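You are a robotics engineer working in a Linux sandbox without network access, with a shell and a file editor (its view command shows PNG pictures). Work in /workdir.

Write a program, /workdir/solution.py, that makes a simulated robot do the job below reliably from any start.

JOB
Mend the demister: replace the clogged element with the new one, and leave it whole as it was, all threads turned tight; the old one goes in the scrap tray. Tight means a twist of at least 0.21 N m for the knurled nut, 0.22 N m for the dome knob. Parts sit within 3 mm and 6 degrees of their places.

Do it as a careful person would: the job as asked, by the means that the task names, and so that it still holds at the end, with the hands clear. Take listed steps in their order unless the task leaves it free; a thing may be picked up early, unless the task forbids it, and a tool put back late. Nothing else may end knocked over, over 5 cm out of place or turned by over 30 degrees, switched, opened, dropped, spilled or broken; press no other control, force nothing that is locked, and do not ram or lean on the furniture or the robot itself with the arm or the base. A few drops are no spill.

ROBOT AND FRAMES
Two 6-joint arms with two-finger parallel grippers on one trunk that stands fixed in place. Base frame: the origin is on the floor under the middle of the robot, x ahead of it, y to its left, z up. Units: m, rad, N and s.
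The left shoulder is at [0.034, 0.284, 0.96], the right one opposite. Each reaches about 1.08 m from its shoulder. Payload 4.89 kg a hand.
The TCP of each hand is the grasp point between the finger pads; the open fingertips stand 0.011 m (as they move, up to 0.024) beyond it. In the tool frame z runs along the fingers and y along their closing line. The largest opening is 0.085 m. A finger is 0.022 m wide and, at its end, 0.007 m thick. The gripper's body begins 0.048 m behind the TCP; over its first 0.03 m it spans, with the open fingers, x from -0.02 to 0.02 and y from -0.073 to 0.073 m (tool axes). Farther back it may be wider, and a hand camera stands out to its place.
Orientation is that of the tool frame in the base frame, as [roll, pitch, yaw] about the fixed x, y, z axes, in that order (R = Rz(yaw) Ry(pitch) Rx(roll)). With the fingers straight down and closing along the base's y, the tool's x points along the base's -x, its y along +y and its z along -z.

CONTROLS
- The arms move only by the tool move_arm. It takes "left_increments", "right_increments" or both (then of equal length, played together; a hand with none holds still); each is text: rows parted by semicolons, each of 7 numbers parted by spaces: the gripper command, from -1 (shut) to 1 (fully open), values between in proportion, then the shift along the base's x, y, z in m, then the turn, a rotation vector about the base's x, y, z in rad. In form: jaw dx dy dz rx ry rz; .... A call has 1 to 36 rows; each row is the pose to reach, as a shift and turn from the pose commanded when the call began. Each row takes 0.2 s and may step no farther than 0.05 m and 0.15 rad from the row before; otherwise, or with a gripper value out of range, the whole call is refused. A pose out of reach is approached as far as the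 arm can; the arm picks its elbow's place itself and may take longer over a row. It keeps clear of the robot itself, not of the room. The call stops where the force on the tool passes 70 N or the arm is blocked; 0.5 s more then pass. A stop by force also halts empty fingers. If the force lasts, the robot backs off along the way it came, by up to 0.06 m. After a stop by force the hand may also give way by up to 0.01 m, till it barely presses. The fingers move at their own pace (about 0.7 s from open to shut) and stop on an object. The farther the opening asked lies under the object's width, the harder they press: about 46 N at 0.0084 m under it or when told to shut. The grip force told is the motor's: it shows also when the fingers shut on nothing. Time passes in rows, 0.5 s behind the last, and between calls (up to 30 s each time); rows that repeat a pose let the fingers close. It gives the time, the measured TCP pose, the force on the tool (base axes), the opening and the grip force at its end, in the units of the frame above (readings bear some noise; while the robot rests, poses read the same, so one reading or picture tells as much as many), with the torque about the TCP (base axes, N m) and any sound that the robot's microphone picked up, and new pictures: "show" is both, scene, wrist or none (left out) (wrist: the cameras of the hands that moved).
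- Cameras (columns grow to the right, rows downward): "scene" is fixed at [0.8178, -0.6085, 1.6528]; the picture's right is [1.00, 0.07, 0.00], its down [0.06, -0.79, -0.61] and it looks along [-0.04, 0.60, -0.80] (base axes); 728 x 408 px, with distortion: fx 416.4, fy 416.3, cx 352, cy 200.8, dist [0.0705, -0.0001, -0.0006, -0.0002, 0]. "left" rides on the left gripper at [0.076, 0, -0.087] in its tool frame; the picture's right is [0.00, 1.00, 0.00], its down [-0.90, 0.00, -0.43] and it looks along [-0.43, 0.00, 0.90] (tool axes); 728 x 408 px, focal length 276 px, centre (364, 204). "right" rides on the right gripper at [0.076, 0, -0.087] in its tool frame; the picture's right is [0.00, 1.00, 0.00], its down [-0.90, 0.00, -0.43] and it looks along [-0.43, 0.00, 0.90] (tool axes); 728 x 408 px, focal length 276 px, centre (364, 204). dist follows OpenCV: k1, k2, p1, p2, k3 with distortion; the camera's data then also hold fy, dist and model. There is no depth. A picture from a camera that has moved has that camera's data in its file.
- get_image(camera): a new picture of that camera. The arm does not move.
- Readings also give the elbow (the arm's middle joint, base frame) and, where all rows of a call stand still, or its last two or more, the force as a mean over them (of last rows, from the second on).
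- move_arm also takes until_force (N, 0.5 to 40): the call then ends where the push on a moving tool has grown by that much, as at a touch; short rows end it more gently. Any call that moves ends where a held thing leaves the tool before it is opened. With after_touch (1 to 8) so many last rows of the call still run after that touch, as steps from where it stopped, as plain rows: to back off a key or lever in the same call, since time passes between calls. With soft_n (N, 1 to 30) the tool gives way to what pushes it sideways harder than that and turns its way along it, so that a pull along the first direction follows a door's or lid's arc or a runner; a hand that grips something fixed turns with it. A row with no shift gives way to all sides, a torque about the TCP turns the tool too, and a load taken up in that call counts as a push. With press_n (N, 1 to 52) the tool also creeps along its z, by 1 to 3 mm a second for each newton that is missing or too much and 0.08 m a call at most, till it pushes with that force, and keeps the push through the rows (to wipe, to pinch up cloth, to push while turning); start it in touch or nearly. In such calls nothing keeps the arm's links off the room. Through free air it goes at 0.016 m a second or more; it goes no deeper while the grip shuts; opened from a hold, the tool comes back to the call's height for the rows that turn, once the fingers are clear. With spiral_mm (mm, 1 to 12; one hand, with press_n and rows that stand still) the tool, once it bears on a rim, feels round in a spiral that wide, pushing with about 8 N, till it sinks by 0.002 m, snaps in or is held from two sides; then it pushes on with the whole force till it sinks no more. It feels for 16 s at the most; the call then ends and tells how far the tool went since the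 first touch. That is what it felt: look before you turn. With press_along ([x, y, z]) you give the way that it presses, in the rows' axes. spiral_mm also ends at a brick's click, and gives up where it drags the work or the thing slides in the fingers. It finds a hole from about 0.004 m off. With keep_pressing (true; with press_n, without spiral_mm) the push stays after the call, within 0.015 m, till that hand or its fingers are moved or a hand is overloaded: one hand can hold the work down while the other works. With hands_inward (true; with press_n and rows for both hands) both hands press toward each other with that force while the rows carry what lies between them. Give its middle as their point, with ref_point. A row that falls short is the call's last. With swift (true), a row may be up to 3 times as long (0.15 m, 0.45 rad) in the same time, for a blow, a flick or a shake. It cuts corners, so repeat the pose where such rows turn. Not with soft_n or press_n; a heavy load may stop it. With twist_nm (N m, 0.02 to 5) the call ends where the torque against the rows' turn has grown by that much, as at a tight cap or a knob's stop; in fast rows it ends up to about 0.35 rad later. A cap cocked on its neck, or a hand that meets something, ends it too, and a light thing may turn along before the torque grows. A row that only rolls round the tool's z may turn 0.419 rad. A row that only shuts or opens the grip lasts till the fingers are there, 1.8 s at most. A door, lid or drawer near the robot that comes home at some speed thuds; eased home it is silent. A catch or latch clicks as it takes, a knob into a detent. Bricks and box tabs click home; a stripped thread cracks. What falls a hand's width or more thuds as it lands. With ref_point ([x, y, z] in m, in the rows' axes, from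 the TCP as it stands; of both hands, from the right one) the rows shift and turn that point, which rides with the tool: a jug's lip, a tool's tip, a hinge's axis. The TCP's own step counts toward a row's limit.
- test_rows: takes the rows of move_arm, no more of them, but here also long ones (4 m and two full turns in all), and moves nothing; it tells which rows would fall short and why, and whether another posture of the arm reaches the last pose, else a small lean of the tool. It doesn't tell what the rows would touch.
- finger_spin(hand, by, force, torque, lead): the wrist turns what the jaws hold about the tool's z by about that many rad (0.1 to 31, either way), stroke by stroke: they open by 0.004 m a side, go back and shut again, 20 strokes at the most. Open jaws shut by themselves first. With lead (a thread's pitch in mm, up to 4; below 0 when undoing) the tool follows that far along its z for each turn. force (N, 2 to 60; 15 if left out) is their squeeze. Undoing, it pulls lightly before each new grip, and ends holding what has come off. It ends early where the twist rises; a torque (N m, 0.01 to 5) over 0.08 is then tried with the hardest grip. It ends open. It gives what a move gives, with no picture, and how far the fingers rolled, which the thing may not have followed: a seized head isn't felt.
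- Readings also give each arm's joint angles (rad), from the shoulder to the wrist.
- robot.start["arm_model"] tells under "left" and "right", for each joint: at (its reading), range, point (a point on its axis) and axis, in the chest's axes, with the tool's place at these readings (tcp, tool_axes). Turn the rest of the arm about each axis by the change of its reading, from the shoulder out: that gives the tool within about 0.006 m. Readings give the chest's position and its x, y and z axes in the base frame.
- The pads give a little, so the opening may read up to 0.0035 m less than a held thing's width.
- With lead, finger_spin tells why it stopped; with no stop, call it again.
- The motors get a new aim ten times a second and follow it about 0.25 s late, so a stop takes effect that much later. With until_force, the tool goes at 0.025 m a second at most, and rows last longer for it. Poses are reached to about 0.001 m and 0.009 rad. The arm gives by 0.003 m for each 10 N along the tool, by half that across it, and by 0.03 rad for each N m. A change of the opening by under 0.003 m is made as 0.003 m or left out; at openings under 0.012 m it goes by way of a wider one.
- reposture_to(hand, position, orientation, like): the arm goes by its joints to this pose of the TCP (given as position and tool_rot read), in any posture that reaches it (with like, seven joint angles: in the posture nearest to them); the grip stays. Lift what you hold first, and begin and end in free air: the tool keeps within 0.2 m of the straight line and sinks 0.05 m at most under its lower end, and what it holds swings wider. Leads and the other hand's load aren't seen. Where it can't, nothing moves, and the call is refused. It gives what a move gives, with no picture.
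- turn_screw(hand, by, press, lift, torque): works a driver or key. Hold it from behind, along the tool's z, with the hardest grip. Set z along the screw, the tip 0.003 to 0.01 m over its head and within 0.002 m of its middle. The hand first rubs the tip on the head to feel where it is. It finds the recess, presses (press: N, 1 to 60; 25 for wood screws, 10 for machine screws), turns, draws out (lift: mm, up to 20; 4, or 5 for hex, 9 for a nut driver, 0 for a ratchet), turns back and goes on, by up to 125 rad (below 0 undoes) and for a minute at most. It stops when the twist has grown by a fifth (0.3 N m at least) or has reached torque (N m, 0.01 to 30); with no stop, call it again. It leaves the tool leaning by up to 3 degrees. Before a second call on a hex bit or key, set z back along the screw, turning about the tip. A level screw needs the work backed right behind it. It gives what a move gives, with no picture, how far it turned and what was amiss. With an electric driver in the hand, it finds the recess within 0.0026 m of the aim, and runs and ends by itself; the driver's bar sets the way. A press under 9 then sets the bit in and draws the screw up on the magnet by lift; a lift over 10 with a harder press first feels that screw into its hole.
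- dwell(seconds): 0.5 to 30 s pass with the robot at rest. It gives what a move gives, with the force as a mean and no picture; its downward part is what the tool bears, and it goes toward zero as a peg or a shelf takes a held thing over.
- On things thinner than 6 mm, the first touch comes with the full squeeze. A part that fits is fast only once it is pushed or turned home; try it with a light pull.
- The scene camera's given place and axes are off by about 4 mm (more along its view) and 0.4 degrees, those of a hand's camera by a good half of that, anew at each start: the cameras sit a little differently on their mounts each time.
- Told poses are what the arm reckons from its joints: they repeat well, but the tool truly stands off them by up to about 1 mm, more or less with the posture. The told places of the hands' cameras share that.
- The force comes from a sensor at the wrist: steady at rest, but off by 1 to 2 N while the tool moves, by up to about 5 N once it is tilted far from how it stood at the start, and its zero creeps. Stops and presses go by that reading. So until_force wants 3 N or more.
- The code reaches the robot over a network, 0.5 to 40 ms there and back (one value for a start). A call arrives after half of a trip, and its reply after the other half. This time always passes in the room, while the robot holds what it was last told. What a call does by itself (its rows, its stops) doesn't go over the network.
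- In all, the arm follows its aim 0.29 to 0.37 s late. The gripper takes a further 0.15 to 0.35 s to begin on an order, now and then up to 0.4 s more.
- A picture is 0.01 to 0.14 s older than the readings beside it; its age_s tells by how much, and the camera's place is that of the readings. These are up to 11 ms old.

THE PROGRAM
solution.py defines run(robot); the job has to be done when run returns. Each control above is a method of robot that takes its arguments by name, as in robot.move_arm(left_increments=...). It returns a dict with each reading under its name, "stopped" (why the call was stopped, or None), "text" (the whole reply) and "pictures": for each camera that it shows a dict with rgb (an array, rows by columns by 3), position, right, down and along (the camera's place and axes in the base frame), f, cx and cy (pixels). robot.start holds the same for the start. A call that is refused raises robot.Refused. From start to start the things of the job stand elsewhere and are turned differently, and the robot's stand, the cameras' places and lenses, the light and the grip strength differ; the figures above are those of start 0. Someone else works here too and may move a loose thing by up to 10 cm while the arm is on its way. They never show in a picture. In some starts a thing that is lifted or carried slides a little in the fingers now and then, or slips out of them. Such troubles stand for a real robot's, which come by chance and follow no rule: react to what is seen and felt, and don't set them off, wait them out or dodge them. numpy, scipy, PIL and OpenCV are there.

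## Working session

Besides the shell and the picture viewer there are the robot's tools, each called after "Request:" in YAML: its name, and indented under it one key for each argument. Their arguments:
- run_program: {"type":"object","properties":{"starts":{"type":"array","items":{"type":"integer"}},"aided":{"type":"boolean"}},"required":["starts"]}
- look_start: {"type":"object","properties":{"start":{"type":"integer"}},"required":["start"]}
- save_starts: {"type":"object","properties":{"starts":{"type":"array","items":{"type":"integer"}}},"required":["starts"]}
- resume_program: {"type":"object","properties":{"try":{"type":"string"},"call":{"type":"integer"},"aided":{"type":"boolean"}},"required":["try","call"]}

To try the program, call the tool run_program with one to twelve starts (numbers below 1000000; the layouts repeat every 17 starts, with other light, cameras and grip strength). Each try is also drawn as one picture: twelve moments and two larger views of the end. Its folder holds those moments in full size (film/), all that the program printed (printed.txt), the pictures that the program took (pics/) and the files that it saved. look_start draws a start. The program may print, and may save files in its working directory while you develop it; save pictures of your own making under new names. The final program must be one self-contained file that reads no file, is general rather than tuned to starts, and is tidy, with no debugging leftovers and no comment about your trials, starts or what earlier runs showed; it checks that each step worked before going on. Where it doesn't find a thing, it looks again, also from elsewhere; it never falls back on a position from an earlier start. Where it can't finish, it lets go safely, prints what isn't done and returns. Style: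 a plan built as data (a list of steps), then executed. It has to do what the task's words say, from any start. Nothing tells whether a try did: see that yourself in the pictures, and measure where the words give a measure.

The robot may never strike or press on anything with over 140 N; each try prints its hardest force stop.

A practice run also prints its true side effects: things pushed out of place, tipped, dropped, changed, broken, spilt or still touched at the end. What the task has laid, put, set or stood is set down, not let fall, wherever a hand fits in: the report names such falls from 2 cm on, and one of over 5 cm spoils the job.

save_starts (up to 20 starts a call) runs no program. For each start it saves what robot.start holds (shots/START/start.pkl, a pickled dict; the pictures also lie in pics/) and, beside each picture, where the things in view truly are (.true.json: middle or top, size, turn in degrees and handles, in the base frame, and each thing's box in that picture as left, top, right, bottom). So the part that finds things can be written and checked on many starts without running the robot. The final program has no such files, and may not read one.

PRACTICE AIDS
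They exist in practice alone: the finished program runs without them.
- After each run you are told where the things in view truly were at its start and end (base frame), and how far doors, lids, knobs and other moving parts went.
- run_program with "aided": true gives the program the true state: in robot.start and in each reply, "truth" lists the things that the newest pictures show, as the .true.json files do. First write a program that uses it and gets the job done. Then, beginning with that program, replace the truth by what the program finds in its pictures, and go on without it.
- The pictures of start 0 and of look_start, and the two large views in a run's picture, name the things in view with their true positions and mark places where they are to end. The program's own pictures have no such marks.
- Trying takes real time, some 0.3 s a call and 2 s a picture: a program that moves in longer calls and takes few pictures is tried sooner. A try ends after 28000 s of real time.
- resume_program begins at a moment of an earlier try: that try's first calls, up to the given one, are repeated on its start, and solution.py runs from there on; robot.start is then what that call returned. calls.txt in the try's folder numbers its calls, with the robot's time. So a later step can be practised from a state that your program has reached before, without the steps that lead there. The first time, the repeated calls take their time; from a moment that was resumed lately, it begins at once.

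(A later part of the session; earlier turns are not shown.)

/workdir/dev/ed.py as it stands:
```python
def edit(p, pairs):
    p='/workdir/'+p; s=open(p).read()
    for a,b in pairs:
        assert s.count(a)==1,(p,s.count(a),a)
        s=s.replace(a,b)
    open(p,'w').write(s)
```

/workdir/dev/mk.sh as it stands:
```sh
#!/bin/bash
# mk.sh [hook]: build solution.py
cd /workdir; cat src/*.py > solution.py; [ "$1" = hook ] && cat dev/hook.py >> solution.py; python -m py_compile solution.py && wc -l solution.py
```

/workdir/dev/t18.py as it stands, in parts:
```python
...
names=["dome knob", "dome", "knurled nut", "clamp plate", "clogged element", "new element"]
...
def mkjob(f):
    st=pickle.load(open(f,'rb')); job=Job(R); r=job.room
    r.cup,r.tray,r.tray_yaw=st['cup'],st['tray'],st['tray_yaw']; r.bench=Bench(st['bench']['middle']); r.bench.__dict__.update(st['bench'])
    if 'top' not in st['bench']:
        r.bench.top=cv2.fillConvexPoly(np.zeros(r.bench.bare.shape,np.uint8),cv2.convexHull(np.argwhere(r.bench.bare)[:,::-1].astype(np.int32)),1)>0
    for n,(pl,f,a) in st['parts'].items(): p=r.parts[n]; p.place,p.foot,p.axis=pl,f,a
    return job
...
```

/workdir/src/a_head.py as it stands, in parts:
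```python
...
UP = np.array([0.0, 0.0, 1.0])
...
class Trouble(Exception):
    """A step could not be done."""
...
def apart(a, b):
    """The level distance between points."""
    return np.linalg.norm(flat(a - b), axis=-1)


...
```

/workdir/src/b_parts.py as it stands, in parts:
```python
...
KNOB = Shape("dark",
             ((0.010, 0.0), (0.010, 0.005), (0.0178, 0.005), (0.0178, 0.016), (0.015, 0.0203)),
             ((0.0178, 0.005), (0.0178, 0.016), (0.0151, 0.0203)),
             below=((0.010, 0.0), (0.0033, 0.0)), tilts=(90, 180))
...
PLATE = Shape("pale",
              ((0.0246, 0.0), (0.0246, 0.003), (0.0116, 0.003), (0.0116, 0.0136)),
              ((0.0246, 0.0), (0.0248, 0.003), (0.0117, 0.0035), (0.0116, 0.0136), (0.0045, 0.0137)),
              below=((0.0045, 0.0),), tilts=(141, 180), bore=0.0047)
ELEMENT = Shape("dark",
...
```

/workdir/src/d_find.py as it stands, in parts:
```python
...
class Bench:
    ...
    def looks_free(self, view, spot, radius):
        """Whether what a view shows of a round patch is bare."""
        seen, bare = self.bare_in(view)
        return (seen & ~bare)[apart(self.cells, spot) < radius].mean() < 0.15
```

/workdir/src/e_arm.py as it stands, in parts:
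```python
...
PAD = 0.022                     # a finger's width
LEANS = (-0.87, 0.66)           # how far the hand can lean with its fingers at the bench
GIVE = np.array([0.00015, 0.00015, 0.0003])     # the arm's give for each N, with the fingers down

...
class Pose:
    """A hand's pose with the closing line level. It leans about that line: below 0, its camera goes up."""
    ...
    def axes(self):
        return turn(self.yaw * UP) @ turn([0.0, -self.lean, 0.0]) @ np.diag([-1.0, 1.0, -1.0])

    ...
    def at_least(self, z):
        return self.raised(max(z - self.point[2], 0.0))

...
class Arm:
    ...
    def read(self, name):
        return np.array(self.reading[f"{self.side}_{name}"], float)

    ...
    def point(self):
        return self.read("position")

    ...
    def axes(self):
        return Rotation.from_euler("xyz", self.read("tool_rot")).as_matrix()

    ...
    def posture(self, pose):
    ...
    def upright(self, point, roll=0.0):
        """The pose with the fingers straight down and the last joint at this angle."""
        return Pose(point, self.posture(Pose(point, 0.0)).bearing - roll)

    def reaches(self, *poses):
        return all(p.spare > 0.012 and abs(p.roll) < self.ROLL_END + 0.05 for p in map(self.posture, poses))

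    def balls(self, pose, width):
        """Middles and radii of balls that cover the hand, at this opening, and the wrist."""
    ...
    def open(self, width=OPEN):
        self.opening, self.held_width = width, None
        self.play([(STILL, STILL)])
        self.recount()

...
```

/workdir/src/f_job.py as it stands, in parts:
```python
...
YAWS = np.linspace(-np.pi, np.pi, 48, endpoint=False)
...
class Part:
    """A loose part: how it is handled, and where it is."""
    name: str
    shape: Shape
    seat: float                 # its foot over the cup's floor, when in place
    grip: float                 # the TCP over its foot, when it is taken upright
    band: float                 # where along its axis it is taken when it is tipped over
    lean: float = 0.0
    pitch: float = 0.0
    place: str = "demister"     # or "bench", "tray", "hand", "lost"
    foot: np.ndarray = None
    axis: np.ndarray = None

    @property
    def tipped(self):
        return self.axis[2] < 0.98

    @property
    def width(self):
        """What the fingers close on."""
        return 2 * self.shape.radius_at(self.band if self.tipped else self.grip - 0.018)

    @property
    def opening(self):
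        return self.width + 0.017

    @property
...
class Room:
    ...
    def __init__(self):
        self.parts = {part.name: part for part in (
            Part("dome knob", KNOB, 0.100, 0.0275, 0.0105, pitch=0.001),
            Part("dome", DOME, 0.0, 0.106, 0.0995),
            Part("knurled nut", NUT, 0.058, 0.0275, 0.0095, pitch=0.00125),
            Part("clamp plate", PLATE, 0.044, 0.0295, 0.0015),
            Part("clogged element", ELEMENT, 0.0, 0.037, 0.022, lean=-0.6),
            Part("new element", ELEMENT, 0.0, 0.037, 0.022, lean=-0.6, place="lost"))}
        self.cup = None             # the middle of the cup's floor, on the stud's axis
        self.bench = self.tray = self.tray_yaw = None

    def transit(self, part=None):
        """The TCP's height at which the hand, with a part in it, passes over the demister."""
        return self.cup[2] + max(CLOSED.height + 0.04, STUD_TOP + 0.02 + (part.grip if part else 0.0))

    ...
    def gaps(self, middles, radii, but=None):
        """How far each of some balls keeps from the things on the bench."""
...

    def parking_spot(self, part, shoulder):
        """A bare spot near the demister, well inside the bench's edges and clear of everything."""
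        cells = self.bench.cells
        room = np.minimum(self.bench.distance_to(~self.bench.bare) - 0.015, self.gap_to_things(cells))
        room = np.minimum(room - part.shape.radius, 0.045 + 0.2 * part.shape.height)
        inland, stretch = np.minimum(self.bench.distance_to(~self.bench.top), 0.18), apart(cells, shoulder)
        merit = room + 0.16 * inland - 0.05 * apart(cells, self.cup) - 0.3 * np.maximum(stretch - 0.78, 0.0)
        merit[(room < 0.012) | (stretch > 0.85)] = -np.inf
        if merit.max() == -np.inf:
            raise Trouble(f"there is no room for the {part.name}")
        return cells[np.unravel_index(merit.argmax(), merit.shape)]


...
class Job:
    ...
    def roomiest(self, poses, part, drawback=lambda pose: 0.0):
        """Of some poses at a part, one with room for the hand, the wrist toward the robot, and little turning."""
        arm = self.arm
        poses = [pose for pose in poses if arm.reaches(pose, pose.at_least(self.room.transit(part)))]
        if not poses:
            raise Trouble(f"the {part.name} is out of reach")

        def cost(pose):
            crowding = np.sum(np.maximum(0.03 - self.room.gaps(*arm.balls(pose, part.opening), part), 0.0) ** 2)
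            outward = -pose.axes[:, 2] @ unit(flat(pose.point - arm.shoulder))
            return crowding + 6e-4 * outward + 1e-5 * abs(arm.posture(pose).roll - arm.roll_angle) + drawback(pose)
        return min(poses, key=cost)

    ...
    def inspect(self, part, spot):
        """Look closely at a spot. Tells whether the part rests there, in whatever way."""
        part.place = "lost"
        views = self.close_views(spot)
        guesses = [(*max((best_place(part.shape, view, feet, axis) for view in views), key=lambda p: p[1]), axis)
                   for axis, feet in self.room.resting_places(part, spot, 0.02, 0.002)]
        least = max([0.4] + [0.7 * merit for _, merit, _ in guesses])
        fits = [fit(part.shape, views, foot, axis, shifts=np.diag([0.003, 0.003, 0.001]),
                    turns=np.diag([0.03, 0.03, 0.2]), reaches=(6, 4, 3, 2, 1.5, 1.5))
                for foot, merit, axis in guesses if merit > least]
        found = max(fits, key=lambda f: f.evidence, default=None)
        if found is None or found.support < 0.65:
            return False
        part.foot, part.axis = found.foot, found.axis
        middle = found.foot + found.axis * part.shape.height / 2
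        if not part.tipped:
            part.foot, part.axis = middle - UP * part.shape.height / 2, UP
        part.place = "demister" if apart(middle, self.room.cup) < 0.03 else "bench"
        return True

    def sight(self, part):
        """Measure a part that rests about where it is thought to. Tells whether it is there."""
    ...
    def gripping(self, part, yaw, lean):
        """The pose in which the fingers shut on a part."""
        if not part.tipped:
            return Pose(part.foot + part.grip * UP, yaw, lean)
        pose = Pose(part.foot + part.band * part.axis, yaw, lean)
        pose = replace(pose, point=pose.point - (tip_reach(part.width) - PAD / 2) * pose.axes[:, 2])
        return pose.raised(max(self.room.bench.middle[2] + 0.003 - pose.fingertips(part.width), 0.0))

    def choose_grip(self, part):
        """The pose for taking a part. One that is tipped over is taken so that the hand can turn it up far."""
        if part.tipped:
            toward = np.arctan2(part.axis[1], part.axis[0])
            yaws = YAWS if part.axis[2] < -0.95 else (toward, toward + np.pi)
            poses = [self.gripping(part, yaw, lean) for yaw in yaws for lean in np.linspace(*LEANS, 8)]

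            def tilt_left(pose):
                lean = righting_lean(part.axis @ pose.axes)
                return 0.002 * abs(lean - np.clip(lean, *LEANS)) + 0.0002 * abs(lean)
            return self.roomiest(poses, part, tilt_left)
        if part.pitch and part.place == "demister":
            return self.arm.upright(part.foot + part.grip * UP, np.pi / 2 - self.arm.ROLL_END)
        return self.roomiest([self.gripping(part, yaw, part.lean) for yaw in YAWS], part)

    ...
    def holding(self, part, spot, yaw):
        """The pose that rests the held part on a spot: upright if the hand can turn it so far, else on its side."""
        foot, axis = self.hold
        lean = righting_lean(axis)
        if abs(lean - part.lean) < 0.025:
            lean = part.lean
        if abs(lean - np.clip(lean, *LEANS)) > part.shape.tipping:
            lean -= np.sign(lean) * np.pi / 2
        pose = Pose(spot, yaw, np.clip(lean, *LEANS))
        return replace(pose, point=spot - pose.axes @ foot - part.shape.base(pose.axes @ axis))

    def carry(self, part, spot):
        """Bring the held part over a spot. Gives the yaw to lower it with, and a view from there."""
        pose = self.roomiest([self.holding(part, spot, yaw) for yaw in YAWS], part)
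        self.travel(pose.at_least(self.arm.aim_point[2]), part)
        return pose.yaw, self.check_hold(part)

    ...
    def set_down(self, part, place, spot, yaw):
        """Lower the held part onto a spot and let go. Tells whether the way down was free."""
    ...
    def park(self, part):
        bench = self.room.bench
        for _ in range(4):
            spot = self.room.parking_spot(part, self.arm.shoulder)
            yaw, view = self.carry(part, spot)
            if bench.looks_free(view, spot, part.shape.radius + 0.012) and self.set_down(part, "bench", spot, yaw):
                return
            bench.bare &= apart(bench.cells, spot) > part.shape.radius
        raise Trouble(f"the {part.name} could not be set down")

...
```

```bash
cd /workdir && python - <<'E'
import sys; sys.path.insert(0,'dev')
from ed import edit
edit('src/b_parts.py',[
("((0.010, 0.0), (0.010, 0.005), (0.0178, 0.005), (0.0178, 0.016), (0.015, 0.0203)),\n             ((0.0178, 0.005), (0.0178, 0.016), (0.0151, 0.0203)),",
 "((0.010, 0.0), (0.010, 0.0058), (0.0178, 0.0058), (0.0178, 0.016), (0.015, 0.0203)),\n             ((0.0178, 0.0058), (0.0178, 0.016), (0.0151, 0.0203)),"),
("""    @property
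    def tipping(self):
        \"\"\"Let go at a smaller tilt than this, it falls back upright.\"\"\"
        return np.arctan2(self.radius, 0.6 * self.height) - 0.15

""",""),
("tilts=(141, 180)","tilts=(180,)")])
edit('src/e_arm.py',[("LEANS = (-0.87, 0.66)           # how far the hand can lean with its fingers at the bench\n","")])
edit('src/f_job.py',[
("    pitch: float = 0.0\n    place:","    pitch: float = 0.0\n    leans: tuple = (-0.87, 0.66)    # how far the hand may lean at the bench to turn it up\n    place:"),
('Part("clamp plate", PLATE, 0.044, 0.0295, 0.0015),','Part("clamp plate", PLATE, 0.044, 0.0295, 0.0015, leans=(-1.25, 0.66)),'),
("""        poses = [pose for pose in poses if arm.reaches(pose, pose.at_least(self.room.transit(part)))]
""","""        poses = [pose for pose in poses if arm.reaches(pose, pose.at_least(self.room.transit(part)))
                 and arm.posture(pose).forearm[2] > self.room.bench.middle[2] + 0.085]
"""),
("for lean in np.linspace(*LEANS, 8)]","for lean in np.linspace(*part.leans, 8)]"),
("np.clip(lean, *LEANS)) + 0.0002","np.clip(lean, *part.leans)) + 0.0002"),
("""        if abs(lean - np.clip(lean, *LEANS)) > part.shape.tipping:
            lean -= np.sign(lean) * np.pi / 2
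        pose = Pose(spot, yaw, np.clip(lean, *LEANS))""","""        if abs(lean - np.clip(lean, *part.leans)) > 0.5 and 90 in part.shape.tilts:
            lean -= np.sign(lean) * np.pi / 2
        pose = Pose(spot, yaw, np.clip(lean, *part.leans))"""),
('"""The pose that rests the held part on a spot: upright if the hand can turn it so far, else on its side."""','"""The pose that rests the held part on a spot: as near upright as the hand can turn it, or on its side."""'),
("if found is None or found.support < 0.65:","if found is None or found.support < 0.62:"),
])
E
cat > dev/t26.py <<'E'
exec(open('/workdir/dev/t18.py').read().split("if __name__")[0])
job=mkjob('runs/018_start104/state08.pkl'); arm=job.arm
print(arm.hand,arm.wrist,arm.offset,arm.length)
for lean in (-0.87,-0.6,0.66,-1.25):
    z=[arm.posture(Pose(np.array([0.65,-0.1,0.76]),y,lean)).forearm[2]-0.74 for y in YAWS]; print(lean,np.min(z),np.max(z),np.mean(np.array(z)>0.085))
for d in sorted(glob.glob('runs/017_start*')):
    if not os.path.exists(d+'/state11.pkl'): continue
    job=mkjob(d+'/state11.pkl'); arm=job.arm; r=job.room; part=r.parts['clamp plate']
    part.axis=-UP; part.foot=part.foot+PLATE.height*UP
    p=job.choose_grip(part); g=r.gaps(*arm.balls(p,part.opening),part).min()
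    job.hold=((part.foot-p.point)@p.axes*[1,0,1],part.axis@p.axes); part.place='hand'
    spot=r.parking_spot(part,arm.shoulder)
    q=job.roomiest([job.holding(part,spot,y) for y in YAWS],part)
    print(d[5:],'pick lean %.2f gap %.3f z %.3f | put lean %.2f gap %.3f tilt %.0f z %.3f forearm %.3f'%(p.lean,g,p.point[2]-.74,q.lean,r.gaps(*arm.balls(q,part.opening),part).min(),np.degrees(np.arccos((q.axes@job.hold[1])[2])),q.point[2]-.74,arm.posture(q).forearm[2]-.74), 'low ball %.3f %.3f'%tuple((lambda m,rr:(m[:,2]-rr-.74)[[0,1,2,3,4,5,8,9]].min())(*arm.balls(x,part.opening)) for x in (p,q)))
E
python dev/t26.py
```

```text
0.24211447 0.10008265 0.13402324000000002 0.816896471543491
-0.87 0.09966204608988616 0.2526064895579653 1.0
-0.6 0.1633509160041583 0.27632106425796676 1.0
0.66 0.14994381566867276 0.27261589121729557 1.0
-1.25 0.001380345372523184 0.19131794636247013 0.625
017_start100 pick lean 0.66 gap 0.007 z 0.092 | put lean -1.25 gap 0.005 tilt 71 z 0.027 forearm 0.088 low ball 0.095 0.020
017_start101 pick lean 0.66 gap 0.007 z 0.092 | put lean -1.25 gap 0.060 tilt 71 z 0.026 forearm 0.088 low ball 0.094 0.019
017_start103 pick lean 0.66 gap 0.007 z 0.093 | put lean -1.25 gap 0.038 tilt 71 z 0.027 forearm 0.108 low ball 0.095 0.020
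017_start105 pick lean 0.66 gap 0.007 z 0.092 | put lean -1.25 gap 0.026 tilt 71 z 0.026 forearm 0.133 low ball 0.094 0.019
017_start107 pick lean 0.66 gap 0.007 z 0.092 | put lean -1.25 gap 0.026 tilt 71 z 0.026 forearm 0.161 low ball 0.094 0.019
017_start85 pick lean 0.66 gap 0.007 z 0.093 | put lean -1.25 gap -0.012 tilt 71 z 0.027 forearm 0.177 low ball 0.095 0.020
017_start87 pick lean 0.66 gap 0.007 z 0.093 | put lean -1.25 gap 0.003 tilt 71 z 0.027 forearm 0.112 low ball 0.095 0.020
017_start89 pick lean 0.66 gap 0.007 z 0.092 | put lean -1.25 gap 0.014 tilt 71 z 0.027 forearm 0.113 low ball 0.095 0.019
017_start92 pick lean 0.66 gap 0.007 z 0.092 | put lean -1.25 gap 0.027 tilt 71 z 0.027 forearm 0.116 low ball 0.095 0.019
017_start95 pick lean 0.66 gap 0.007 z 0.092 | put lean -1.25 gap 0.035 tilt 71 z 0.026 forearm 0.096 low ball 0.094 0.019
017_start96 pick lean 0.66 gap 0.007 z 0.093 | put lean -1.25 gap -0.024 tilt 71 z 0.028 forearm 0.182 low ball 0.096 0.020
017_start98 pick lean 0.66 gap 0.006 z 0.091 | put lean -1.25 gap 0.026 tilt 71 z 0.026 forearm 0.098 low ball 0.094 0.018
```

```bash
cd /workdir && python - <<'E'
import sys; sys.path.insert(0,'dev')
from ed import edit
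edit('src/f_job.py',[
("""    def parking_spot(self, part, shoulder):
        \"\"\"A bare spot near the demister, well inside the bench's edges and clear of everything.\"\"\"
""","""    def parking_spots(self, part, shoulder):
        \"\"\"Bare spots near the demister, well inside the bench's edges and clear of everything; the best first.\"\"\"
"""),
("""        if merit.max() == -np.inf:
            raise Trouble(f"there is no room for the {part.name}")
        return cells[np.unravel_index(merit.argmax(), merit.shape)]
""","""        while merit.max() > -np.inf:
            spot = cells[np.unravel_index(merit.argmax(), merit.shape)]
            yield spot
            merit[apart(cells, spot) < 0.04] = -np.inf
"""),
("""    def carry(self, part, spot):
        \"\"\"Bring the held part over a spot. Gives the yaw to lower it with, and a view from there.\"\"\"
        pose = self.roomiest([self.holding(part, spot, yaw) for yaw in YAWS], part)
""","""    def resting(self, part, spot):
        return self.roomiest([self.holding(part, spot, yaw) for yaw in YAWS], part)

    def has_room(self, part, spot):
        \"\"\"Whether the hand can rest the held part on a spot without touching anything else.\"\"\"
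        with suppress(Trouble):
            return self.room.gaps(*self.arm.balls(self.resting(part, spot), part.opening)).min() > 0.003
        return False

    def carry(self, part, spot):
        \"\"\"Bring the held part over a spot. Gives the yaw to lower it with, and a view from there.\"\"\"
        pose = self.resting(part, spot)
"""),
("""        for _ in range(4):
            spot = self.room.parking_spot(part, self.arm.shoulder)
            yaw, view = self.carry(part, spot)
            if bench.looks_free(view, spot, part.shape.radius + 0.012) and self.set_down(part, "bench", spot, yaw):
                return
            bench.bare &= apart(bench.cells, spot) > part.shape.radius
        raise Trouble(f"the {part.name} could not be set down")""","""        for spot in self.room.parking_spots(part, self.arm.shoulder):
            if self.has_room(part, spot):
                yaw, view = self.carry(part, spot)
                if bench.looks_free(view, spot, part.shape.radius + 0.012) and self.set_down(part, "bench", spot, yaw):
                    return
                bench.bare &= apart(bench.cells, spot) > part.shape.radius
        raise Trouble(f"there is no room to set the {part.name} down")"""),
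])
E
cat > dev/t26.py <<'E'
exec(open('/workdir/dev/t18.py').read().split("if __name__")[0])
seen=set()
for d in sorted(glob.glob('runs/01[5789]_start*'),reverse=True):
    lay=int(d.split('start')[1])%17
    if lay in seen or not os.path.exists(d+'/state05.pkl'): continue
    try: job=mkjob(d+'/state05.pkl')
    except Exception as e: continue
    r=job.room; arm=job.arm
    if r.tray is None or r.parts['new element'].place!='bench': continue
    seen.add(lay); out=[]
    def park(part):
        part.place='hand'
        for k,spot in enumerate(r.parking_spots(part,arm.shoulder)):
            if job.has_room(part,spot): 
                q=job.resting(part,spot); g=r.gaps(*arm.balls(q,part.opening)).min()
                part.place,part.foot,part.axis='bench',spot,UP
                return k,q,g
        return None,None,None
    for n in names[:4]:
        part=r.parts[n]; part.axis=UP; p=job.gripping(part,0,0); job.hold=((part.foot-p.point)@p.axes,UP@p.axes)
        k,q,g=park(part); out.append('%d/%.3f'%(k,g))
    part.axis=-UP; part.foot=part.foot+PLATE.height*UP
    p=job.choose_grip(part); g0=r.gaps(*arm.balls(p,part.opening),part).min()
    job.hold=((part.foot-p.point)@p.axes*[1,0,1],part.axis@p.axes)
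    k,q,g=park(part)
    print(lay,*out,'pick lean %.2f gap %.3f z %.3f'%(p.lean,g0,p.point[2]-.74), '| put #%d lean %.2f gap %.3f tilt %.0f z %.3f'%(k,q.lean,g,np.degrees(np.arccos((q.axes@job.hold[1])[2])),q.point[2]-.74) if q else 'NO ROOM', 'low ball %.3f %.3f'%tuple((lambda m,rr:(m[:,2]-rr-.74)[[0,1,2,3,4,5,8,9]].min())(*arm.balls(x,part.opening)) for x in (p,q or p)))
E
python dev/t26.py
```

```text
15 0/0.033 0/0.100 0/0.027 0/0.029 pick lean -1.25 gap 0.028 z 0.021 | put #0 lean 0.66 gap 0.029 tilt 71 z 0.031 low ball 0.014 0.034
11 0/0.030 0/0.087 0/0.032 0/0.030 pick lean 0.66 gap 0.020 z 0.027 | put #0 lean -1.25 gap 0.010 tilt 71 z 0.025 low ball 0.029 0.018
10 0/0.035 0/0.088 0/0.031 0/0.031 pick lean 0.66 gap 0.013 z 0.026 | put #1 lean -1.25 gap 0.041 tilt 71 z 0.024 low ball 0.029 0.017
7 0/0.030 0/0.088 0/0.029 0/0.028 pick lean 0.66 gap 0.023 z 0.027 | put #0 lean -1.25 gap 0.017 tilt 71 z 0.025 low ball 0.029 0.018
4 0/0.031 0/0.087 0/0.036 0/0.024 pick lean -1.25 gap 0.016 z 0.020 | put #0 lean 0.66 gap 0.023 tilt 71 z 0.031 low ball 0.013 0.033
2 0/0.035 0/0.090 0/0.029 0/0.027 pick lean 0.39 gap 0.014 z 0.026 | put #1 lean -1.25 gap 0.026 tilt 86 z 0.027 low ball 0.043 0.019
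0 0/0.035 0/0.088 0/0.031 0/0.031 pick lean 0.66 gap 0.027 z 0.026 | put #0 lean -1.25 gap 0.024 tilt 71 z 0.024 low ball 0.028 0.016
13 0/0.036 0/0.089 0/0.029 0/0.031 pick lean 0.66 gap 0.027 z 0.026 | put #0 lean -1.25 gap 0.026 tilt 71 z 0.024 low ball 0.028 0.016
5 0/0.029 0/0.068 0/0.029 0/0.037 pick lean -1.25 gap 0.051 z 0.019 | put #0 lean 0.66 gap 0.030 tilt 71 z 0.030 low ball 0.012 0.032
3 0/0.035 0/0.088 0/0.031 0/0.030 pick lean 0.66 gap 0.029 z 0.026 | put #0 lean -1.25 gap 0.026 tilt 71 z 0.024 low ball 0.029 0.017
1 0/0.032 0/0.101 0/0.026 0/0.032 pick lean -1.25 gap 0.030 z 0.021 | put #0 lean 0.66 gap 0.026 tilt 71 z 0.031 low ball 0.013 0.033
16 0/0.035 0/0.088 0/0.030 0/0.027 pick lean 0.66 gap 0.024 z 0.026 | put #0 lean -1.25 gap 0.006 tilt 71 z 0.024 low ball 0.028 0.017
14 0/0.034 0/0.098 0/0.029 0/0.030 pick lean 0.66 gap 0.029 z 0.027 | put #0 lean -1.25 gap 0.026 tilt 71 z 0.025 low ball 0.029 0.017
12 0/0.028 0/0.091 0/0.029 0/0.041 pick lean 0.66 gap 0.043 z 0.027 | put #0 lean -1.25 gap 0.045 tilt 71 z 0.025 low ball 0.030 0.018
9 0/0.029 0/0.104 0/0.030 0/0.032 pick lean 0.66 gap 0.023 z 0.027 | put #1 lean -1.25 gap 0.023 tilt 71 z 0.025 low ball 0.029 0.017
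8 0/0.033 0/0.079 0/0.039 0/0.035 pick lean 0.66 gap 0.023 z 0.027 | put #0 lean -1.25 gap 0.029 tilt 71 z 0.025 low ball 0.030 0.018
6 0/0.031 0/0.105 0/0.033 0/0.038 pick lean 0.66 gap 0.033 z 0.027 | put #0 lean -1.25 gap 0.013 tilt 71 z 0.025 low ball 0.029 0.018
```

```bash
cd /workdir && dev/mk.sh hook
```

```text
1417 solution.py
```

Request:
run_program:
  starts: [119,120,121,122,123,124,125,126,127,128,129,130]

```text
start 119: the program ran to its end; ended at 705 s after 347 calls; force stops 0; side effects: none; picture: runs/019_start119/film.png
truly, at the start (base frame, m): element middle [0.864, -0.068, 0.762], turned 41.0 degrees; filter dome middle [0.764, -0.085, 0.818], turned -45.0 degrees; dome knob middle [0.764, -0.085, 0.878], turned -45.0 degrees; scrap tray top [0.874, -0.232, 0.744], turned -60.0 degrees; fire hose cabinet right door middle [0.533, 0.526, 1.1], turned to 0.0 degrees (shut 0.0, open 100.0)
truly, at the end (base frame, m): element middle [0.763, -0.085, 0.79], turned 23.0 degrees; filter dome middle [0.763, -0.086, 0.818], turned -45.0 degrees; dome knob middle [0.764, -0.085, 0.878], turned -8.0 degrees; clogged element middle [0.874, -0.254, 0.766], turned -58.0 degrees; scrap tray top [0.874, -0.232, 0.744], turned -60.0 degrees; fire hose cabinet right door middle [0.533, 0.526, 1.1], turned to 0.0 degrees (shut 0.0, open 100.0); scrap tray middle [0.874, -0.232, 0.755], turned -60.0 degrees
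truly, parts that move: fire hose cabinet right door turns from 0 (shut) to 100 (open) degrees: 0 at the start, 0 to 0 on the way, 0 at the end
Done: draw the left arm back.
Done: find the demister.
Done: measure the demister.
Done: find the new element.
Done: find the scrap tray and free room.
Done: unscrew the dome knob.
Done: lift the dome off.
Done: unscrew the knurled nut.
Done: lift the clamp plate off.
Done: put the clogged element in the scrap tray.
Done: fit the new element.
Done: fit the clamp plate.
Done: screw the knurled nut tight.
Done: fit the dome.
Done: screw the dome knob tight.
Done: stand clear.

start 120: the program ran to its end; ended at 736 s after 354 calls; force stops 0; side effects: none; picture: runs/019_start120/film.png
truly, at the start (base frame, m): element middle [0.743, -0.385, 0.762], turned -164.0 degrees; filter dome middle [0.728, -0.191, 0.818], turned -45.0 degrees; dome knob middle [0.728, -0.191, 0.878], turned -45.0 degrees; scrap tray top [0.947, -0.336, 0.744], turned -63.0 degrees; fire hose cabinet right door middle [0.498, 0.42, 1.1], turned to 0.0 degrees (shut 0.0, open 100.0)
truly, at the end (base frame, m): element middle [0.728, -0.191, 0.79], turned -148.0 degrees; filter dome middle [0.729, -0.19, 0.818], turned -133.0 degrees; dome knob middle [0.728, -0.191, 0.878], turned -48.0 degrees; clogged element middle [0.943, -0.334, 0.766], turned -97.0 degrees; scrap tray top [0.948, -0.336, 0.744], turned -63.0 degrees; fire hose cabinet right door middle [0.498, 0.42, 1.1], turned to 0.0 degrees (shut 0.0, open 100.0)
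truly, parts that move: fire hose cabinet right door turns from 0 (shut) to 100 (open) degrees: 0 at the start, 0 to 0 on the way, 0 at the end; blue mailer left inner wall turns from 90 (shut) to 0 (open) degrees: 0 at the start, 0 to 0 on the way, 0 at the end
Done: draw the left arm back.
Done: find the demister.
Done: measure the demister.
Done: find the new element.
Done: find the scrap tray and free room.
Done: unscrew the dome knob.
Done: lift the dome off.
Done: unscrew the knurled nut.
Done: lift the clamp plate off.
Done: put the clogged element in the scrap tray.
Done: fit the new element.
Done: fit the clamp plate.
Done: screw the knurled nut tight.
Done: fit the dome.
Done: screw the dome knob tight.
Done: stand clear.

start 121: the program ran to its end; ended at 743 s after 345 calls; force stops 0; side effects: none; picture: runs/019_start121/film.png
truly, at the start (base frame, m): element middle [0.755, -0.217, 0.762], turned 129.0 degrees; filter dome middle [0.764, -0.085, 0.818], turned -45.0 degrees; dome knob middle [0.764, -0.085, 0.878], turned -45.0 degrees; scrap tray top [0.955, -0.123, 0.744], turned -59.0 degrees; fire hose cabinet right door middle [0.533, 0.526, 1.1], turned to 0.0 degrees (shut 0.0, open 100.0)
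truly, at the end (base frame, m): element middle [0.764, -0.085, 0.79], turned 109.0 degrees; filter dome middle [0.762, -0.085, 0.818], turned -37.0 degrees; dome knob middle [0.764, -0.085, 0.878], turned -19.0 degrees; clogged element middle [0.96, -0.126, 0.766], turned 4.0 degrees; scrap tray top [0.955, -0.123, 0.744], turned -59.0 degrees; fire hose cabinet right door middle [0.533, 0.526, 1.1], turned to 0.0 degrees (shut 0.0, open 100.0); scrap tray middle [0.955, -0.123, 0.755], turned -59.0 degrees
truly, parts that move: fire hose cabinet right door turns from 0 (shut) to 100 (open) degrees: 0 at the start, 0 to 0 on the way, 0 at the end; blue mailer left inner wall turns from 90 (shut) to 0 (open) degrees: 0 at the start, 0 to 0 on the way, 0 at the end
Done: draw the left arm back.
Done: find the demister.
Done: measure the demister.
Done: find the new element.
Done: find the scrap tray and free room.
Done: unscrew the dome knob.
Done: lift the dome off.
Done: unscrew the knurled nut.
Done: lift the clamp plate off.
Done: put the clogged element in the scrap tray.
Done: fit the new element.
Done: fit the clamp plate.
Done: screw the knurled nut tight.
Done: fit the dome.
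Done: screw the dome knob tight.
Done: stand clear.

start 122: the program ran to its end; ended at 748 s after 354 calls; force stops 0; side effects: none; picture: runs/019_start122/film.png
truly, at the start (base frame, m): element middle [0.813, -0.215, 0.762], turned 21.0 degrees; filter dome middle [0.764, -0.085, 0.818], turned -45.0 degrees; dome knob middle [0.764, -0.085, 0.878], turned -45.0 degrees; scrap tray top [0.926, -0.364, 0.744], turned -38.0 degrees; fire hose cabinet right door middle [0.533, 0.526, 1.1], turned to 0.0 degrees (shut 0.0, open 100.0)
truly, at the end (base frame, m): element middle [0.763, -0.084, 0.79], turned -2.0 degrees; filter dome middle [0.764, -0.086, 0.818], turned -45.0 degrees; dome knob middle [0.764, -0.085, 0.878], turned -39.0 degrees; clogged element middle [0.932, -0.367, 0.766], turned -36.0 degrees; scrap tray top [0.926, -0.364, 0.744], turned -38.0 degrees; fire hose cabinet right door middle [0.533, 0.526, 1.1], turned to 0.0 degrees (shut 0.0, open 100.0)
truly, parts that move: fire hose cabinet right door turns from 0 (shut) to 100 (open) degrees: 0 at the start, 0 to 0 on the way, 0 at the end; blue mailer left inner wall turns from 90 (shut) to 0 (open) degrees: 0 at the start, 0 to 0 on the way, 0 at the end; blue mailer left wall top turns from 90 (shut) to 0 (open) degrees: 0 at the start, 0 to 0 on the way, 0 at the end; blue mailer left outer wall turns from 90 (shut) to 0 (open) degrees: -0 at the start, -0 to -0 on the way, -0 at the end; blue mailer left front ear turns from 90 (shut) to 0 (open) degrees: -0 at the start, -0 to -0 on the way, -0 at the end
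Done: draw the left arm back.
Done: find the demister.
Done: measure the demister.
Done: find the new element.
Done: find the scrap tray and free room.
Done: unscrew the dome knob.
Done: lift the dome off.
Done: unscrew the knurled nut.
Done: lift the clamp plate off.
Done: put the clogged element in the scrap tray.
Done: fit the new element.
Done: fit the clamp plate.
Done: screw the knurled nut tight.
Done: fit the dome.
Done: screw the dome knob tight.
Done: stand clear.

start 123: the program ran to its end; ended at 740 s after 353 calls; force stops 0; side effects: none; picture: runs/019_start123/film.png
truly, at the start (base frame, m): element middle [0.645, -0.217, 0.762], turned 14.0 degrees; filter dome middle [0.764, -0.156, 0.818], turned -45.0 degrees; dome knob middle [0.764, -0.156, 0.878], turned -45.0 degrees; scrap tray top [0.856, -0.297, 0.744], turned 117.0 degrees; fire hose cabinet right door middle [0.533, 0.455, 1.1], turned to 0.0 degrees (shut 0.0, open 100.0)
truly, at the end (base frame, m): element middle [0.763, -0.156, 0.79], turned 11.0 degrees; filter dome middle [0.764, -0.157, 0.818], turned -45.0 degrees; dome knob middle [0.764, -0.156, 0.878], turned 21.0 degrees; clogged element middle [0.864, -0.308, 0.766], turned -86.0 degrees; scrap tray top [0.856, -0.297, 0.744], turned 117.0 degrees; fire hose cabinet right door middle [0.533, 0.455, 1.1], turned to 0.0 degrees (shut 0.0, open 100.0); scrap tray middle [0.856, -0.297, 0.755], turned 117.0 degrees; demister leaflet middle [1.005, -0.092, 0.873], turned -29.0 degrees
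truly, parts that move: fire hose cabinet right door turns from 0 (shut) to 100 (open) degrees: 0 at the start, 0 to 0 on the way, 0 at the end
Done: draw the left arm back.
Done: find the demister.
Done: measure the demister.
Done: find the new element.
Done: find the scrap tray and free room.
Done: unscrew the dome knob.
Done: lift the dome off.
Done: unscrew the knurled nut.
Done: lift the clamp plate off.
Done: put the clogged element in the scrap tray.
Done: fit the new element.
Done: fit the clamp plate.
Done: screw the knurled nut tight.
Done: fit the dome.
Done: screw the dome knob tight.
Done: stand clear.

start 124: the program ran to its end; ended at 736 s after 352 calls; force stops 0; side effects: none; picture: runs/019_start124/film.png
truly, at the start (base frame, m): element middle [0.657, -0.131, 0.762], turned -56.0 degrees; filter dome middle [0.764, -0.085, 0.818], turned -45.0 degrees; dome knob middle [0.764, -0.085, 0.878], turned -45.0 degrees; scrap tray top [1.0, -0.226, 0.744], turned 123.0 degrees; fire hose cabinet right door middle [0.533, 0.526, 1.1], turned to 0.0 degrees (shut 0.0, open 100.0)
truly, at the end (base frame, m): element middle [0.764, -0.085, 0.79], turned -57.0 degrees; filter dome middle [0.764, -0.084, 0.818], turned -45.0 degrees; dome knob middle [0.764, -0.085, 0.878], turned -4.0 degrees; clogged element middle [0.996, -0.226, 0.766], turned -82.0 degrees; scrap tray top [1.0, -0.226, 0.744], turned 123.0 degrees; fire hose cabinet right door middle [0.533, 0.526, 1.1], turned to 0.0 degrees (shut 0.0, open 100.0)
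truly, parts that move: fire hose cabinet right door turns from 0 (shut) to 100 (open) degrees: 0 at the start, 0 to 0 on the way, 0 at the end; blue mailer left inner wall turns from 90 (shut) to 0 (open) degrees: 0 at the start, 0 to 0 on the way, 0 at the end; blue mailer left wall top turns from 90 (shut) to 0 (open) degrees: 0 at the start, 0 to 0 on the way, 0 at the end
Done: draw the left arm back.
Done: find the demister.
Done: measure the demister.
Done: find the new element.
Done: find the scrap tray and free room.
Done: unscrew the dome knob.
Done: lift the dome off.
Done: unscrew the knurled nut.
Done: lift the clamp plate off.
Done: put the clogged element in the scrap tray.
Done: fit the new element.
Done: fit the clamp plate.
Done: screw the knurled nut tight.
Done: fit the dome.
Done: screw the dome knob tight.
Done: stand clear.

start 125: the program ran to its end; ended at 705 s after 342 calls; force stops 0; side effects: none; picture: runs/019_start125/film.png
truly, at the start (base frame, m): element middle [0.681, -0.219, 0.762], turned 123.0 degrees; filter dome middle [0.728, -0.12, 0.818], turned -45.0 degrees; dome knob middle [0.728, -0.12, 0.878], turned -45.0 degrees; scrap tray top [0.925, -0.356, 0.744], turned -15.0 degrees
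truly, at the end (base frame, m): element middle [0.728, -0.121, 0.79], turned 94.0 degrees; filter dome middle [0.727, -0.12, 0.818], turned -45.0 degrees; dome knob middle [0.728, -0.12, 0.878], turned 87.0 degrees; clogged element middle [0.924, -0.361, 0.766], turned -15.0 degrees; scrap tray top [0.926, -0.356, 0.744], turned -15.0 degrees; fire hose cabinet right door middle [0.498, 0.491, 1.1], turned to 0.0 degrees (shut 0.0, open 100.0)
truly, parts that move: fire hose cabinet right door turns from 0 (shut) to 100 (open) degrees: 0 at the start, 0 to 0 on the way, 0 at the end; blue mailer left inner wall turns from 90 (shut) to 0 (open) degrees: 0 at the start, 0 to 0 on the way, 0 at the end; blue mailer left wall top turns from 90 (shut) to 0 (open) degrees: 0 at the start, 0 to 0 on the way, 0 at the end; blue mailer left outer wall turns from 90 (shut) to 0 (open) degrees: -0 at the start, -0 to -0 on the way, -0 at the end; blue mailer left back ear turns from 90 (shut) to 0 (open) degrees: 0 at the start, 0 to 0 on the way, 0 at the end; blue mailer left front ear turns from 90 (shut) to 0 (open) degrees: -0 at the start, -0 to -0 on the way, -0 at the end
Done: draw the left arm back.
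Done: find the demister.
Done: measure the demister.
Done: find the new element.
Done: find the scrap tray and free room.
Done: unscrew the dome knob.
Done: lift the dome off.
Done: unscrew the knurled nut.
Done: lift the clamp plate off.
Done: put the clogged element in the scrap tray.
Done: fit the new element.
Done: fit the clamp plate.
Done: screw the knurled nut tight.
Done: fit the dome.
Done: screw the dome knob tight.
Done: stand clear.

start 126: the program ran to its end; ended at 770 s after 365 calls; force stops 0; side effects: none; picture: runs/019_start126/film.png
truly, at the start (base frame, m): element middle [0.698, -0.165, 0.762], turned -166.0 degrees; filter dome middle [0.799, -0.12, 0.818], turned -45.0 degrees; dome knob middle [0.799, -0.12, 0.878], turned -45.0 degrees; scrap tray top [0.918, -0.348, 0.744], turned -35.0 degrees; fire hose cabinet right door middle [0.569, 0.491, 1.1], turned to 0.0 degrees (shut 0.0, open 100.0)
truly, at the end (base frame, m): element middle [0.799, -0.12, 0.79], turned -160.0 degrees; filter dome middle [0.8, -0.121, 0.818], turned -45.0 degrees; dome knob middle [0.799, -0.12, 0.878], turned -171.0 degrees; clogged element middle [0.925, -0.355, 0.766], turned -31.0 degrees; scrap tray top [0.918, -0.348, 0.744], turned -35.0 degrees; fire hose cabinet right door middle [0.569, 0.491, 1.1], turned to 0.0 degrees (shut 0.0, open 100.0); demister leaflet middle [0.993, 0.018, 0.873], turned -65.0 degrees; scrap tray middle [0.918, -0.348, 0.755], turned -35.0 degrees
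truly, parts that move: fire hose cabinet right door turns from 0 (shut) to 100 (open) degrees: 0 at the start, 0 to 0 on the way, 0 at the end; blue mailer left inner wall turns from 90 (shut) to 0 (open) degrees: 0 at the start, 0 to 0 on the way, 0 at the end; blue mailer left wall top turns from 90 (shut) to 0 (open) degrees: 0 at the start, 0 to 0 on the way, 0 at the end
Done: draw the left arm back.
Done: find the demister.
Done: measure the demister.
Done: find the new element.
Done: find the scrap tray and free room.
Done: unscrew the dome knob.
Done: lift the dome off.
Done: unscrew the knurled nut.
Done: lift the clamp plate off.
Done: put the clogged element in the scrap tray.
Done: fit the new element.
Done: fit the clamp plate.
Done: screw the knurled nut tight.
Done: fit the dome.
Done: screw the dome knob tight.
Done: stand clear.

start 127: the program ran to its end; ended at 728 s after 360 calls; force stops 0; side effects: none; picture: runs/019_start127/film.png
truly, at the start (base frame, m): element middle [0.699, -0.133, 0.762], turned 55.0 degrees; filter dome middle [0.799, -0.05, 0.818], turned -45.0 degrees; dome knob middle [0.799, -0.05, 0.878], turned -45.0 degrees; scrap tray top [0.95, -0.168, 0.744], turned 2.0 degrees; fire hose cabinet right door middle [0.569, 0.561, 1.1], turned to 0.0 degrees (shut 0.0, open 100.0)
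truly, at the end (base frame, m): element middle [0.798, -0.05, 0.79], turned 55.0 degrees; filter dome middle [0.799, -0.05, 0.818], turned -49.0 degrees; dome knob middle [0.799, -0.05, 0.878], turned -176.0 degrees; clogged element middle [0.946, -0.17, 0.766], turned 0.0 degrees; scrap tray top [0.951, -0.168, 0.744], turned 2.0 degrees; fire hose cabinet right door middle [0.569, 0.561, 1.1], turned to 0.0 degrees (shut 0.0, open 100.0); scrap tray middle [0.951, -0.168, 0.755], turned 2.0 degrees
truly, parts that move: fire hose cabinet right door turns from 0 (shut) to 100 (open) degrees: 0 at the start, 0 to 0 on the way, 0 at the end
Done: draw the left arm back.
Done: find the demister.
Done: measure the demister.
Done: find the new element.
Done: find the scrap tray and free room.
Done: unscrew the dome knob.
Done: lift the dome off.
Done: unscrew the knurled nut.
Done: lift the clamp plate off.
Done: put the clogged element in the scrap tray.
Done: fit the new element.
Done: fit the clamp plate.
Done: screw the knurled nut tight.
Done: fit the dome.
Done: screw the dome knob tight.
Done: stand clear.

start 128: the program ran to its end; ended at 738 s after 350 calls; force stops 0; side effects: none; picture: runs/019_start128/film.png
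truly, at the start (base frame, m): element middle [0.839, -0.303, 0.762], turned -105.0 degrees; filter dome middle [0.764, -0.156, 0.818], turned -45.0 degrees; dome knob middle [0.764, -0.156, 0.878], turned -45.0 degrees; scrap tray top [0.967, -0.386, 0.744], turned -29.0 degrees; fire hose cabinet right door middle [0.533, 0.455, 1.1], turned to 0.0 degrees (shut 0.0, open 100.0)
truly, at the end (base frame, m): element middle [0.764, -0.156, 0.79], turned -98.0 degrees; filter dome middle [0.763, -0.157, 0.818], turned -45.0 degrees; dome knob middle [0.764, -0.156, 0.878], turned 48.0 degrees; clogged element middle [0.961, -0.388, 0.766], turned -16.0 degrees; scrap tray top [0.967, -0.386, 0.744], turned -29.0 degrees; fire hose cabinet right door middle [0.533, 0.455, 1.1], turned to 0.0 degrees (shut 0.0, open 100.0)
truly, parts that move: fire hose cabinet right door turns from 0 (shut) to 100 (open) degrees: 0 at the start, 0 to 0 on the way, 0 at the end; blue mailer left inner wall turns from 90 (shut) to 0 (open) degrees: 0 at the start, 0 to 0 on the way, 0 at the end; blue mailer left wall top turns from 90 (shut) to 0 (open) degrees: 0 at the start, 0 to 0 on the way, 0 at the end; blue mailer left outer wall turns from 90 (shut) to 0 (open) degrees: -0 at the start, -0 to -0 on the way, -0 at the end; blue mailer left back ear turns from 90 (shut) to 0 (open) degrees: 0 at the start, 0 to 0 on the way, 0 at the end; blue mailer left front ear turns from 90 (shut) to 0 (open) degrees: -0 at the start, -0 to -0 on the way, -0 at the end
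Done: draw the left arm back.
Done: find the demister.
Done: measure the demister.
Done: find the new element.
Done: find the scrap tray and free room.
Done: unscrew the dome knob.
Done: lift the dome off.
Done: unscrew the knurled nut.
Done: lift the clamp plate off.
Done: put the clogged element in the scrap tray.
Done: fit the new element.
Done: fit the clamp plate.
Done: screw the knurled nut tight.
Done: fit the dome.
Done: screw the dome knob tight.
Done: stand clear.

start 129: the program ran to its end; ended at 720 s after 344 calls; force stops 0; side effects: none; picture: runs/019_start129/film.png
truly, at the start (base frame, m): element middle [0.829, -0.29, 0.762], turned 121.0 degrees; filter dome middle [0.834, -0.085, 0.818], turned -45.0 degrees; dome knob middle [0.834, -0.085, 0.878], turned -45.0 degrees; scrap tray top [0.974, -0.232, 0.744], turned 139.0 degrees
truly, at the end (base frame, m): element middle [0.834, -0.086, 0.79], turned 135.0 degrees; filter dome middle [0.835, -0.085, 0.818], turned -53.0 degrees; dome knob middle [0.834, -0.085, 0.878], turned 21.0 degrees; clogged element middle [0.975, -0.235, 0.766], turned -21.0 degrees; scrap tray top [0.974, -0.232, 0.744], turned 139.0 degrees; scrap tray middle [0.974, -0.232, 0.755], turned 139.0 degrees
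truly, parts that move: blue mailer left inner wall turns from 90 (shut) to 0 (open) degrees: 0 at the start, 0 to 0 on the way, 0 at the end
Done: draw the left arm back.
Done: find the demister.
Done: measure the demister.
Done: find the new element.
Done: find the scrap tray and free room.
Done: unscrew the dome knob.
Done: lift the dome off.
Done: unscrew the knurled nut.
Done: lift the clamp plate off.
Done: put the clogged element in the scrap tray.
Done: fit the new element.
Done: fit the clamp plate.
Done: screw the knurled nut tight.
Done: fit the dome.
Done: screw the dome knob tight.
Done: stand clear.

start 130: the program ran to its end; ended at 716 s after 348 calls; force stops 0; side effects: none; picture: runs/019_start130/film.png
truly, at the start (base frame, m): element middle [0.681, -0.291, 0.762], turned 56.0 degrees; filter dome middle [0.764, -0.226, 0.818], turned -45.0 degrees; dome knob middle [0.764, -0.226, 0.878], turned -45.0 degrees; scrap tray top [0.867, -0.434, 0.744], turned -108.0 degrees; fire hose cabinet right door middle [0.533, 0.385, 1.1], turned to 0.0 degrees (shut 0.0, open 100.0)
truly, at the end (base frame, m): element middle [0.764, -0.227, 0.79], turned 40.0 degrees; filter dome middle [0.764, -0.227, 0.818], turned -45.0 degrees; dome knob middle [0.764, -0.226, 0.878], turned 45.0 degrees; clogged element middle [0.863, -0.434, 0.766], turned -6.0 degrees; scrap tray top [0.867, -0.434, 0.744], turned -108.0 degrees; fire hose cabinet right door middle [0.533, 0.385, 1.1], turned to 0.0 degrees (shut 0.0, open 100.0); demister leaflet middle [0.958, -0.092, 0.873], turned -59.0 degrees; scrap tray middle [0.867, -0.434, 0.755], turned -108.0 degrees
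truly, parts that move: fire hose cabinet right door turns from 0 (shut) to 100 (open) degrees: 0 at the start, 0 to 0 on the way, 0 at the end; blue mailer left inner wall turns from 90 (shut) to 0 (open) degrees: 0 at the start, 0 to 0 on the way, 0 at the end
Done: draw the left arm back.
Done: find the demister.
Done: measure the demister.
Done: find the new element.
Done: find the scrap tray and free room.
Done: unscrew the dome knob.
Done: lift the dome off.
Done: unscrew the knurled nut.
Done: lift the clamp plate off.
Done: put the clogged element in the scrap tray.
Done: fit the new element.
Done: fit the clamp plate.
Done: screw the knurled nut tight.
Done: fit the dome.
Done: screw the dome knob tight.
Done: stand clear.
```

```bash
cd /workdir && cat > dev/digest.py <<'E'
import sys,glob,re,numpy as np
for d in sorted(glob.glob('/workdir/runs/%s_start*'%sys.argv[1])):
    L=open(d+'/log.txt').read().split('\n'); step='';ev=[];sight=[];hold=[];F=(0,'');tq=[];meas=None;where=''
    for i,l in enumerate(L):
        m=re.match(r'==== STEP (\d+)',l)
        if m: step=m.group(1)
        if l.startswith('#'): where=l
        if l.startswith('!!!!'): ev.append('%s:%s@%s'%(step,l[5:40].replace("DROPPED ('",''),where.split()[0]))
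        if 'PIC' in l and '<seek' in l and 'other_views' in l: ev.append(step+':seek'+l.split()[0])
        if 'PIC' in l and 'close_views<inspect<release' in l and 'close_views' not in L[i-1]+L[i-2]: ev.append(step+':insp'+l.split()[0])
        if 'spiral_mm' in l: ev.append(step+':sp')
        m=re.search(r'support (\S+) n (\d+)',l)
        if m:
            s=float(m.group(1))
            if 'sight<' in where: sight.append((s,step+where.split()[0]))
            if 'measure_dem' in where: meas=s
            if 'check_hold' in where:
                if hold and hold[-1][1]==step+where.split()[0]: hold[-1]=max(hold[-1],(s,hold[-1][1]))
                else: hold.append((s,step+where.split()[0]))
        m=re.search(r' F\[(.*?)\] Tz (\S+)',l)
        if m:
            f=np.linalg.norm(np.array(m.group(1).split(','),float)); F=max(F,(round(f),step+l.split()[0]))
            if 'spin<' in l:
                t=re.search(r"'torque': ([\d.]+)",l).group(1); tq.append(t[2:]+('+' if 'torque asked' in l else '-'))
    print(d.split('start')[1],'meas',meas,'sight',min(sight,default=None),'hold',min(hold,default=None),'F',F,' '.join(tq),'|',' '.join(ev))
E
python dev/digest.py 019
```

```text
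119 meas 0.82 sight (0.58, '8#155') hold (0.67, '8#159') F (6, '7#98') 12+ 36+ 12+ 36+ | 
120 meas 0.84 sight (0.74, '13#285') hold (0.73, '11#219') F (9, '5#22') 12+ 36+ 12+ 36+ | 10:sp 11:sp 13:sp
121 meas 0.82 sight (0.76, '13#280') hold (0.77, '11#212') F (8, '7#116') 12+ 36+ 12+ 36+ | 11:sp 13:sp
122 meas 0.86 sight (0.67, '13#290') hold (0.69, '14#314') F (8, '7#110') 12+ 36+ 12+ 36+ | 10:sp 11:sp
123 meas 0.88 sight (0.77, '13#287') hold (0.79, '14#311') F (11, '14#314') 12+ 36+ 12+ 36+ | 10:sp 11:sp 14:sp
124 meas 0.85 sight (0.75, '5#18') hold (0.77, '8#161') F (20, '10#204') 12+ 36+ 12+ 36+ | 10:sp 11:sp 14:sp
125 meas 0.89 sight (0.75, '14#296') hold (0.71, '8#159') F (9, '11#217') 12+ 36+ 12+ 36+ | 11:sp
126 meas 0.89 sight (0.08, '13#287') hold (0.8, '8#166') F (11, '10#208') 12+ 36+ 12+ 36+ | 10:sp 11:sp 13:seek#289 14:sp
127 meas 0.87 sight (0.08, '13#284') hold (0.8, '8#163') F (7, '7#134') 12+ 36+ 12+ 36+ | 13:seek#286
128 meas 0.85 sight (0.74, '14#303') hold (0.77, '8#160') F (10, '5#22') 12+ 36+ 12+ 36+ | 10:sp 11:sp
129 meas 0.86 sight (0.74, '14#298') hold (0.74, '13#284') F (10, '10#201') 12+ 36+ 12+ 36+ | 10:sp 11:sp
130 meas 0.88 sight (0.76, '5#18') hold (0.8, '13#286') F (8, '7#127') 12+ 36+ 12+ 36+ | 14:sp
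```

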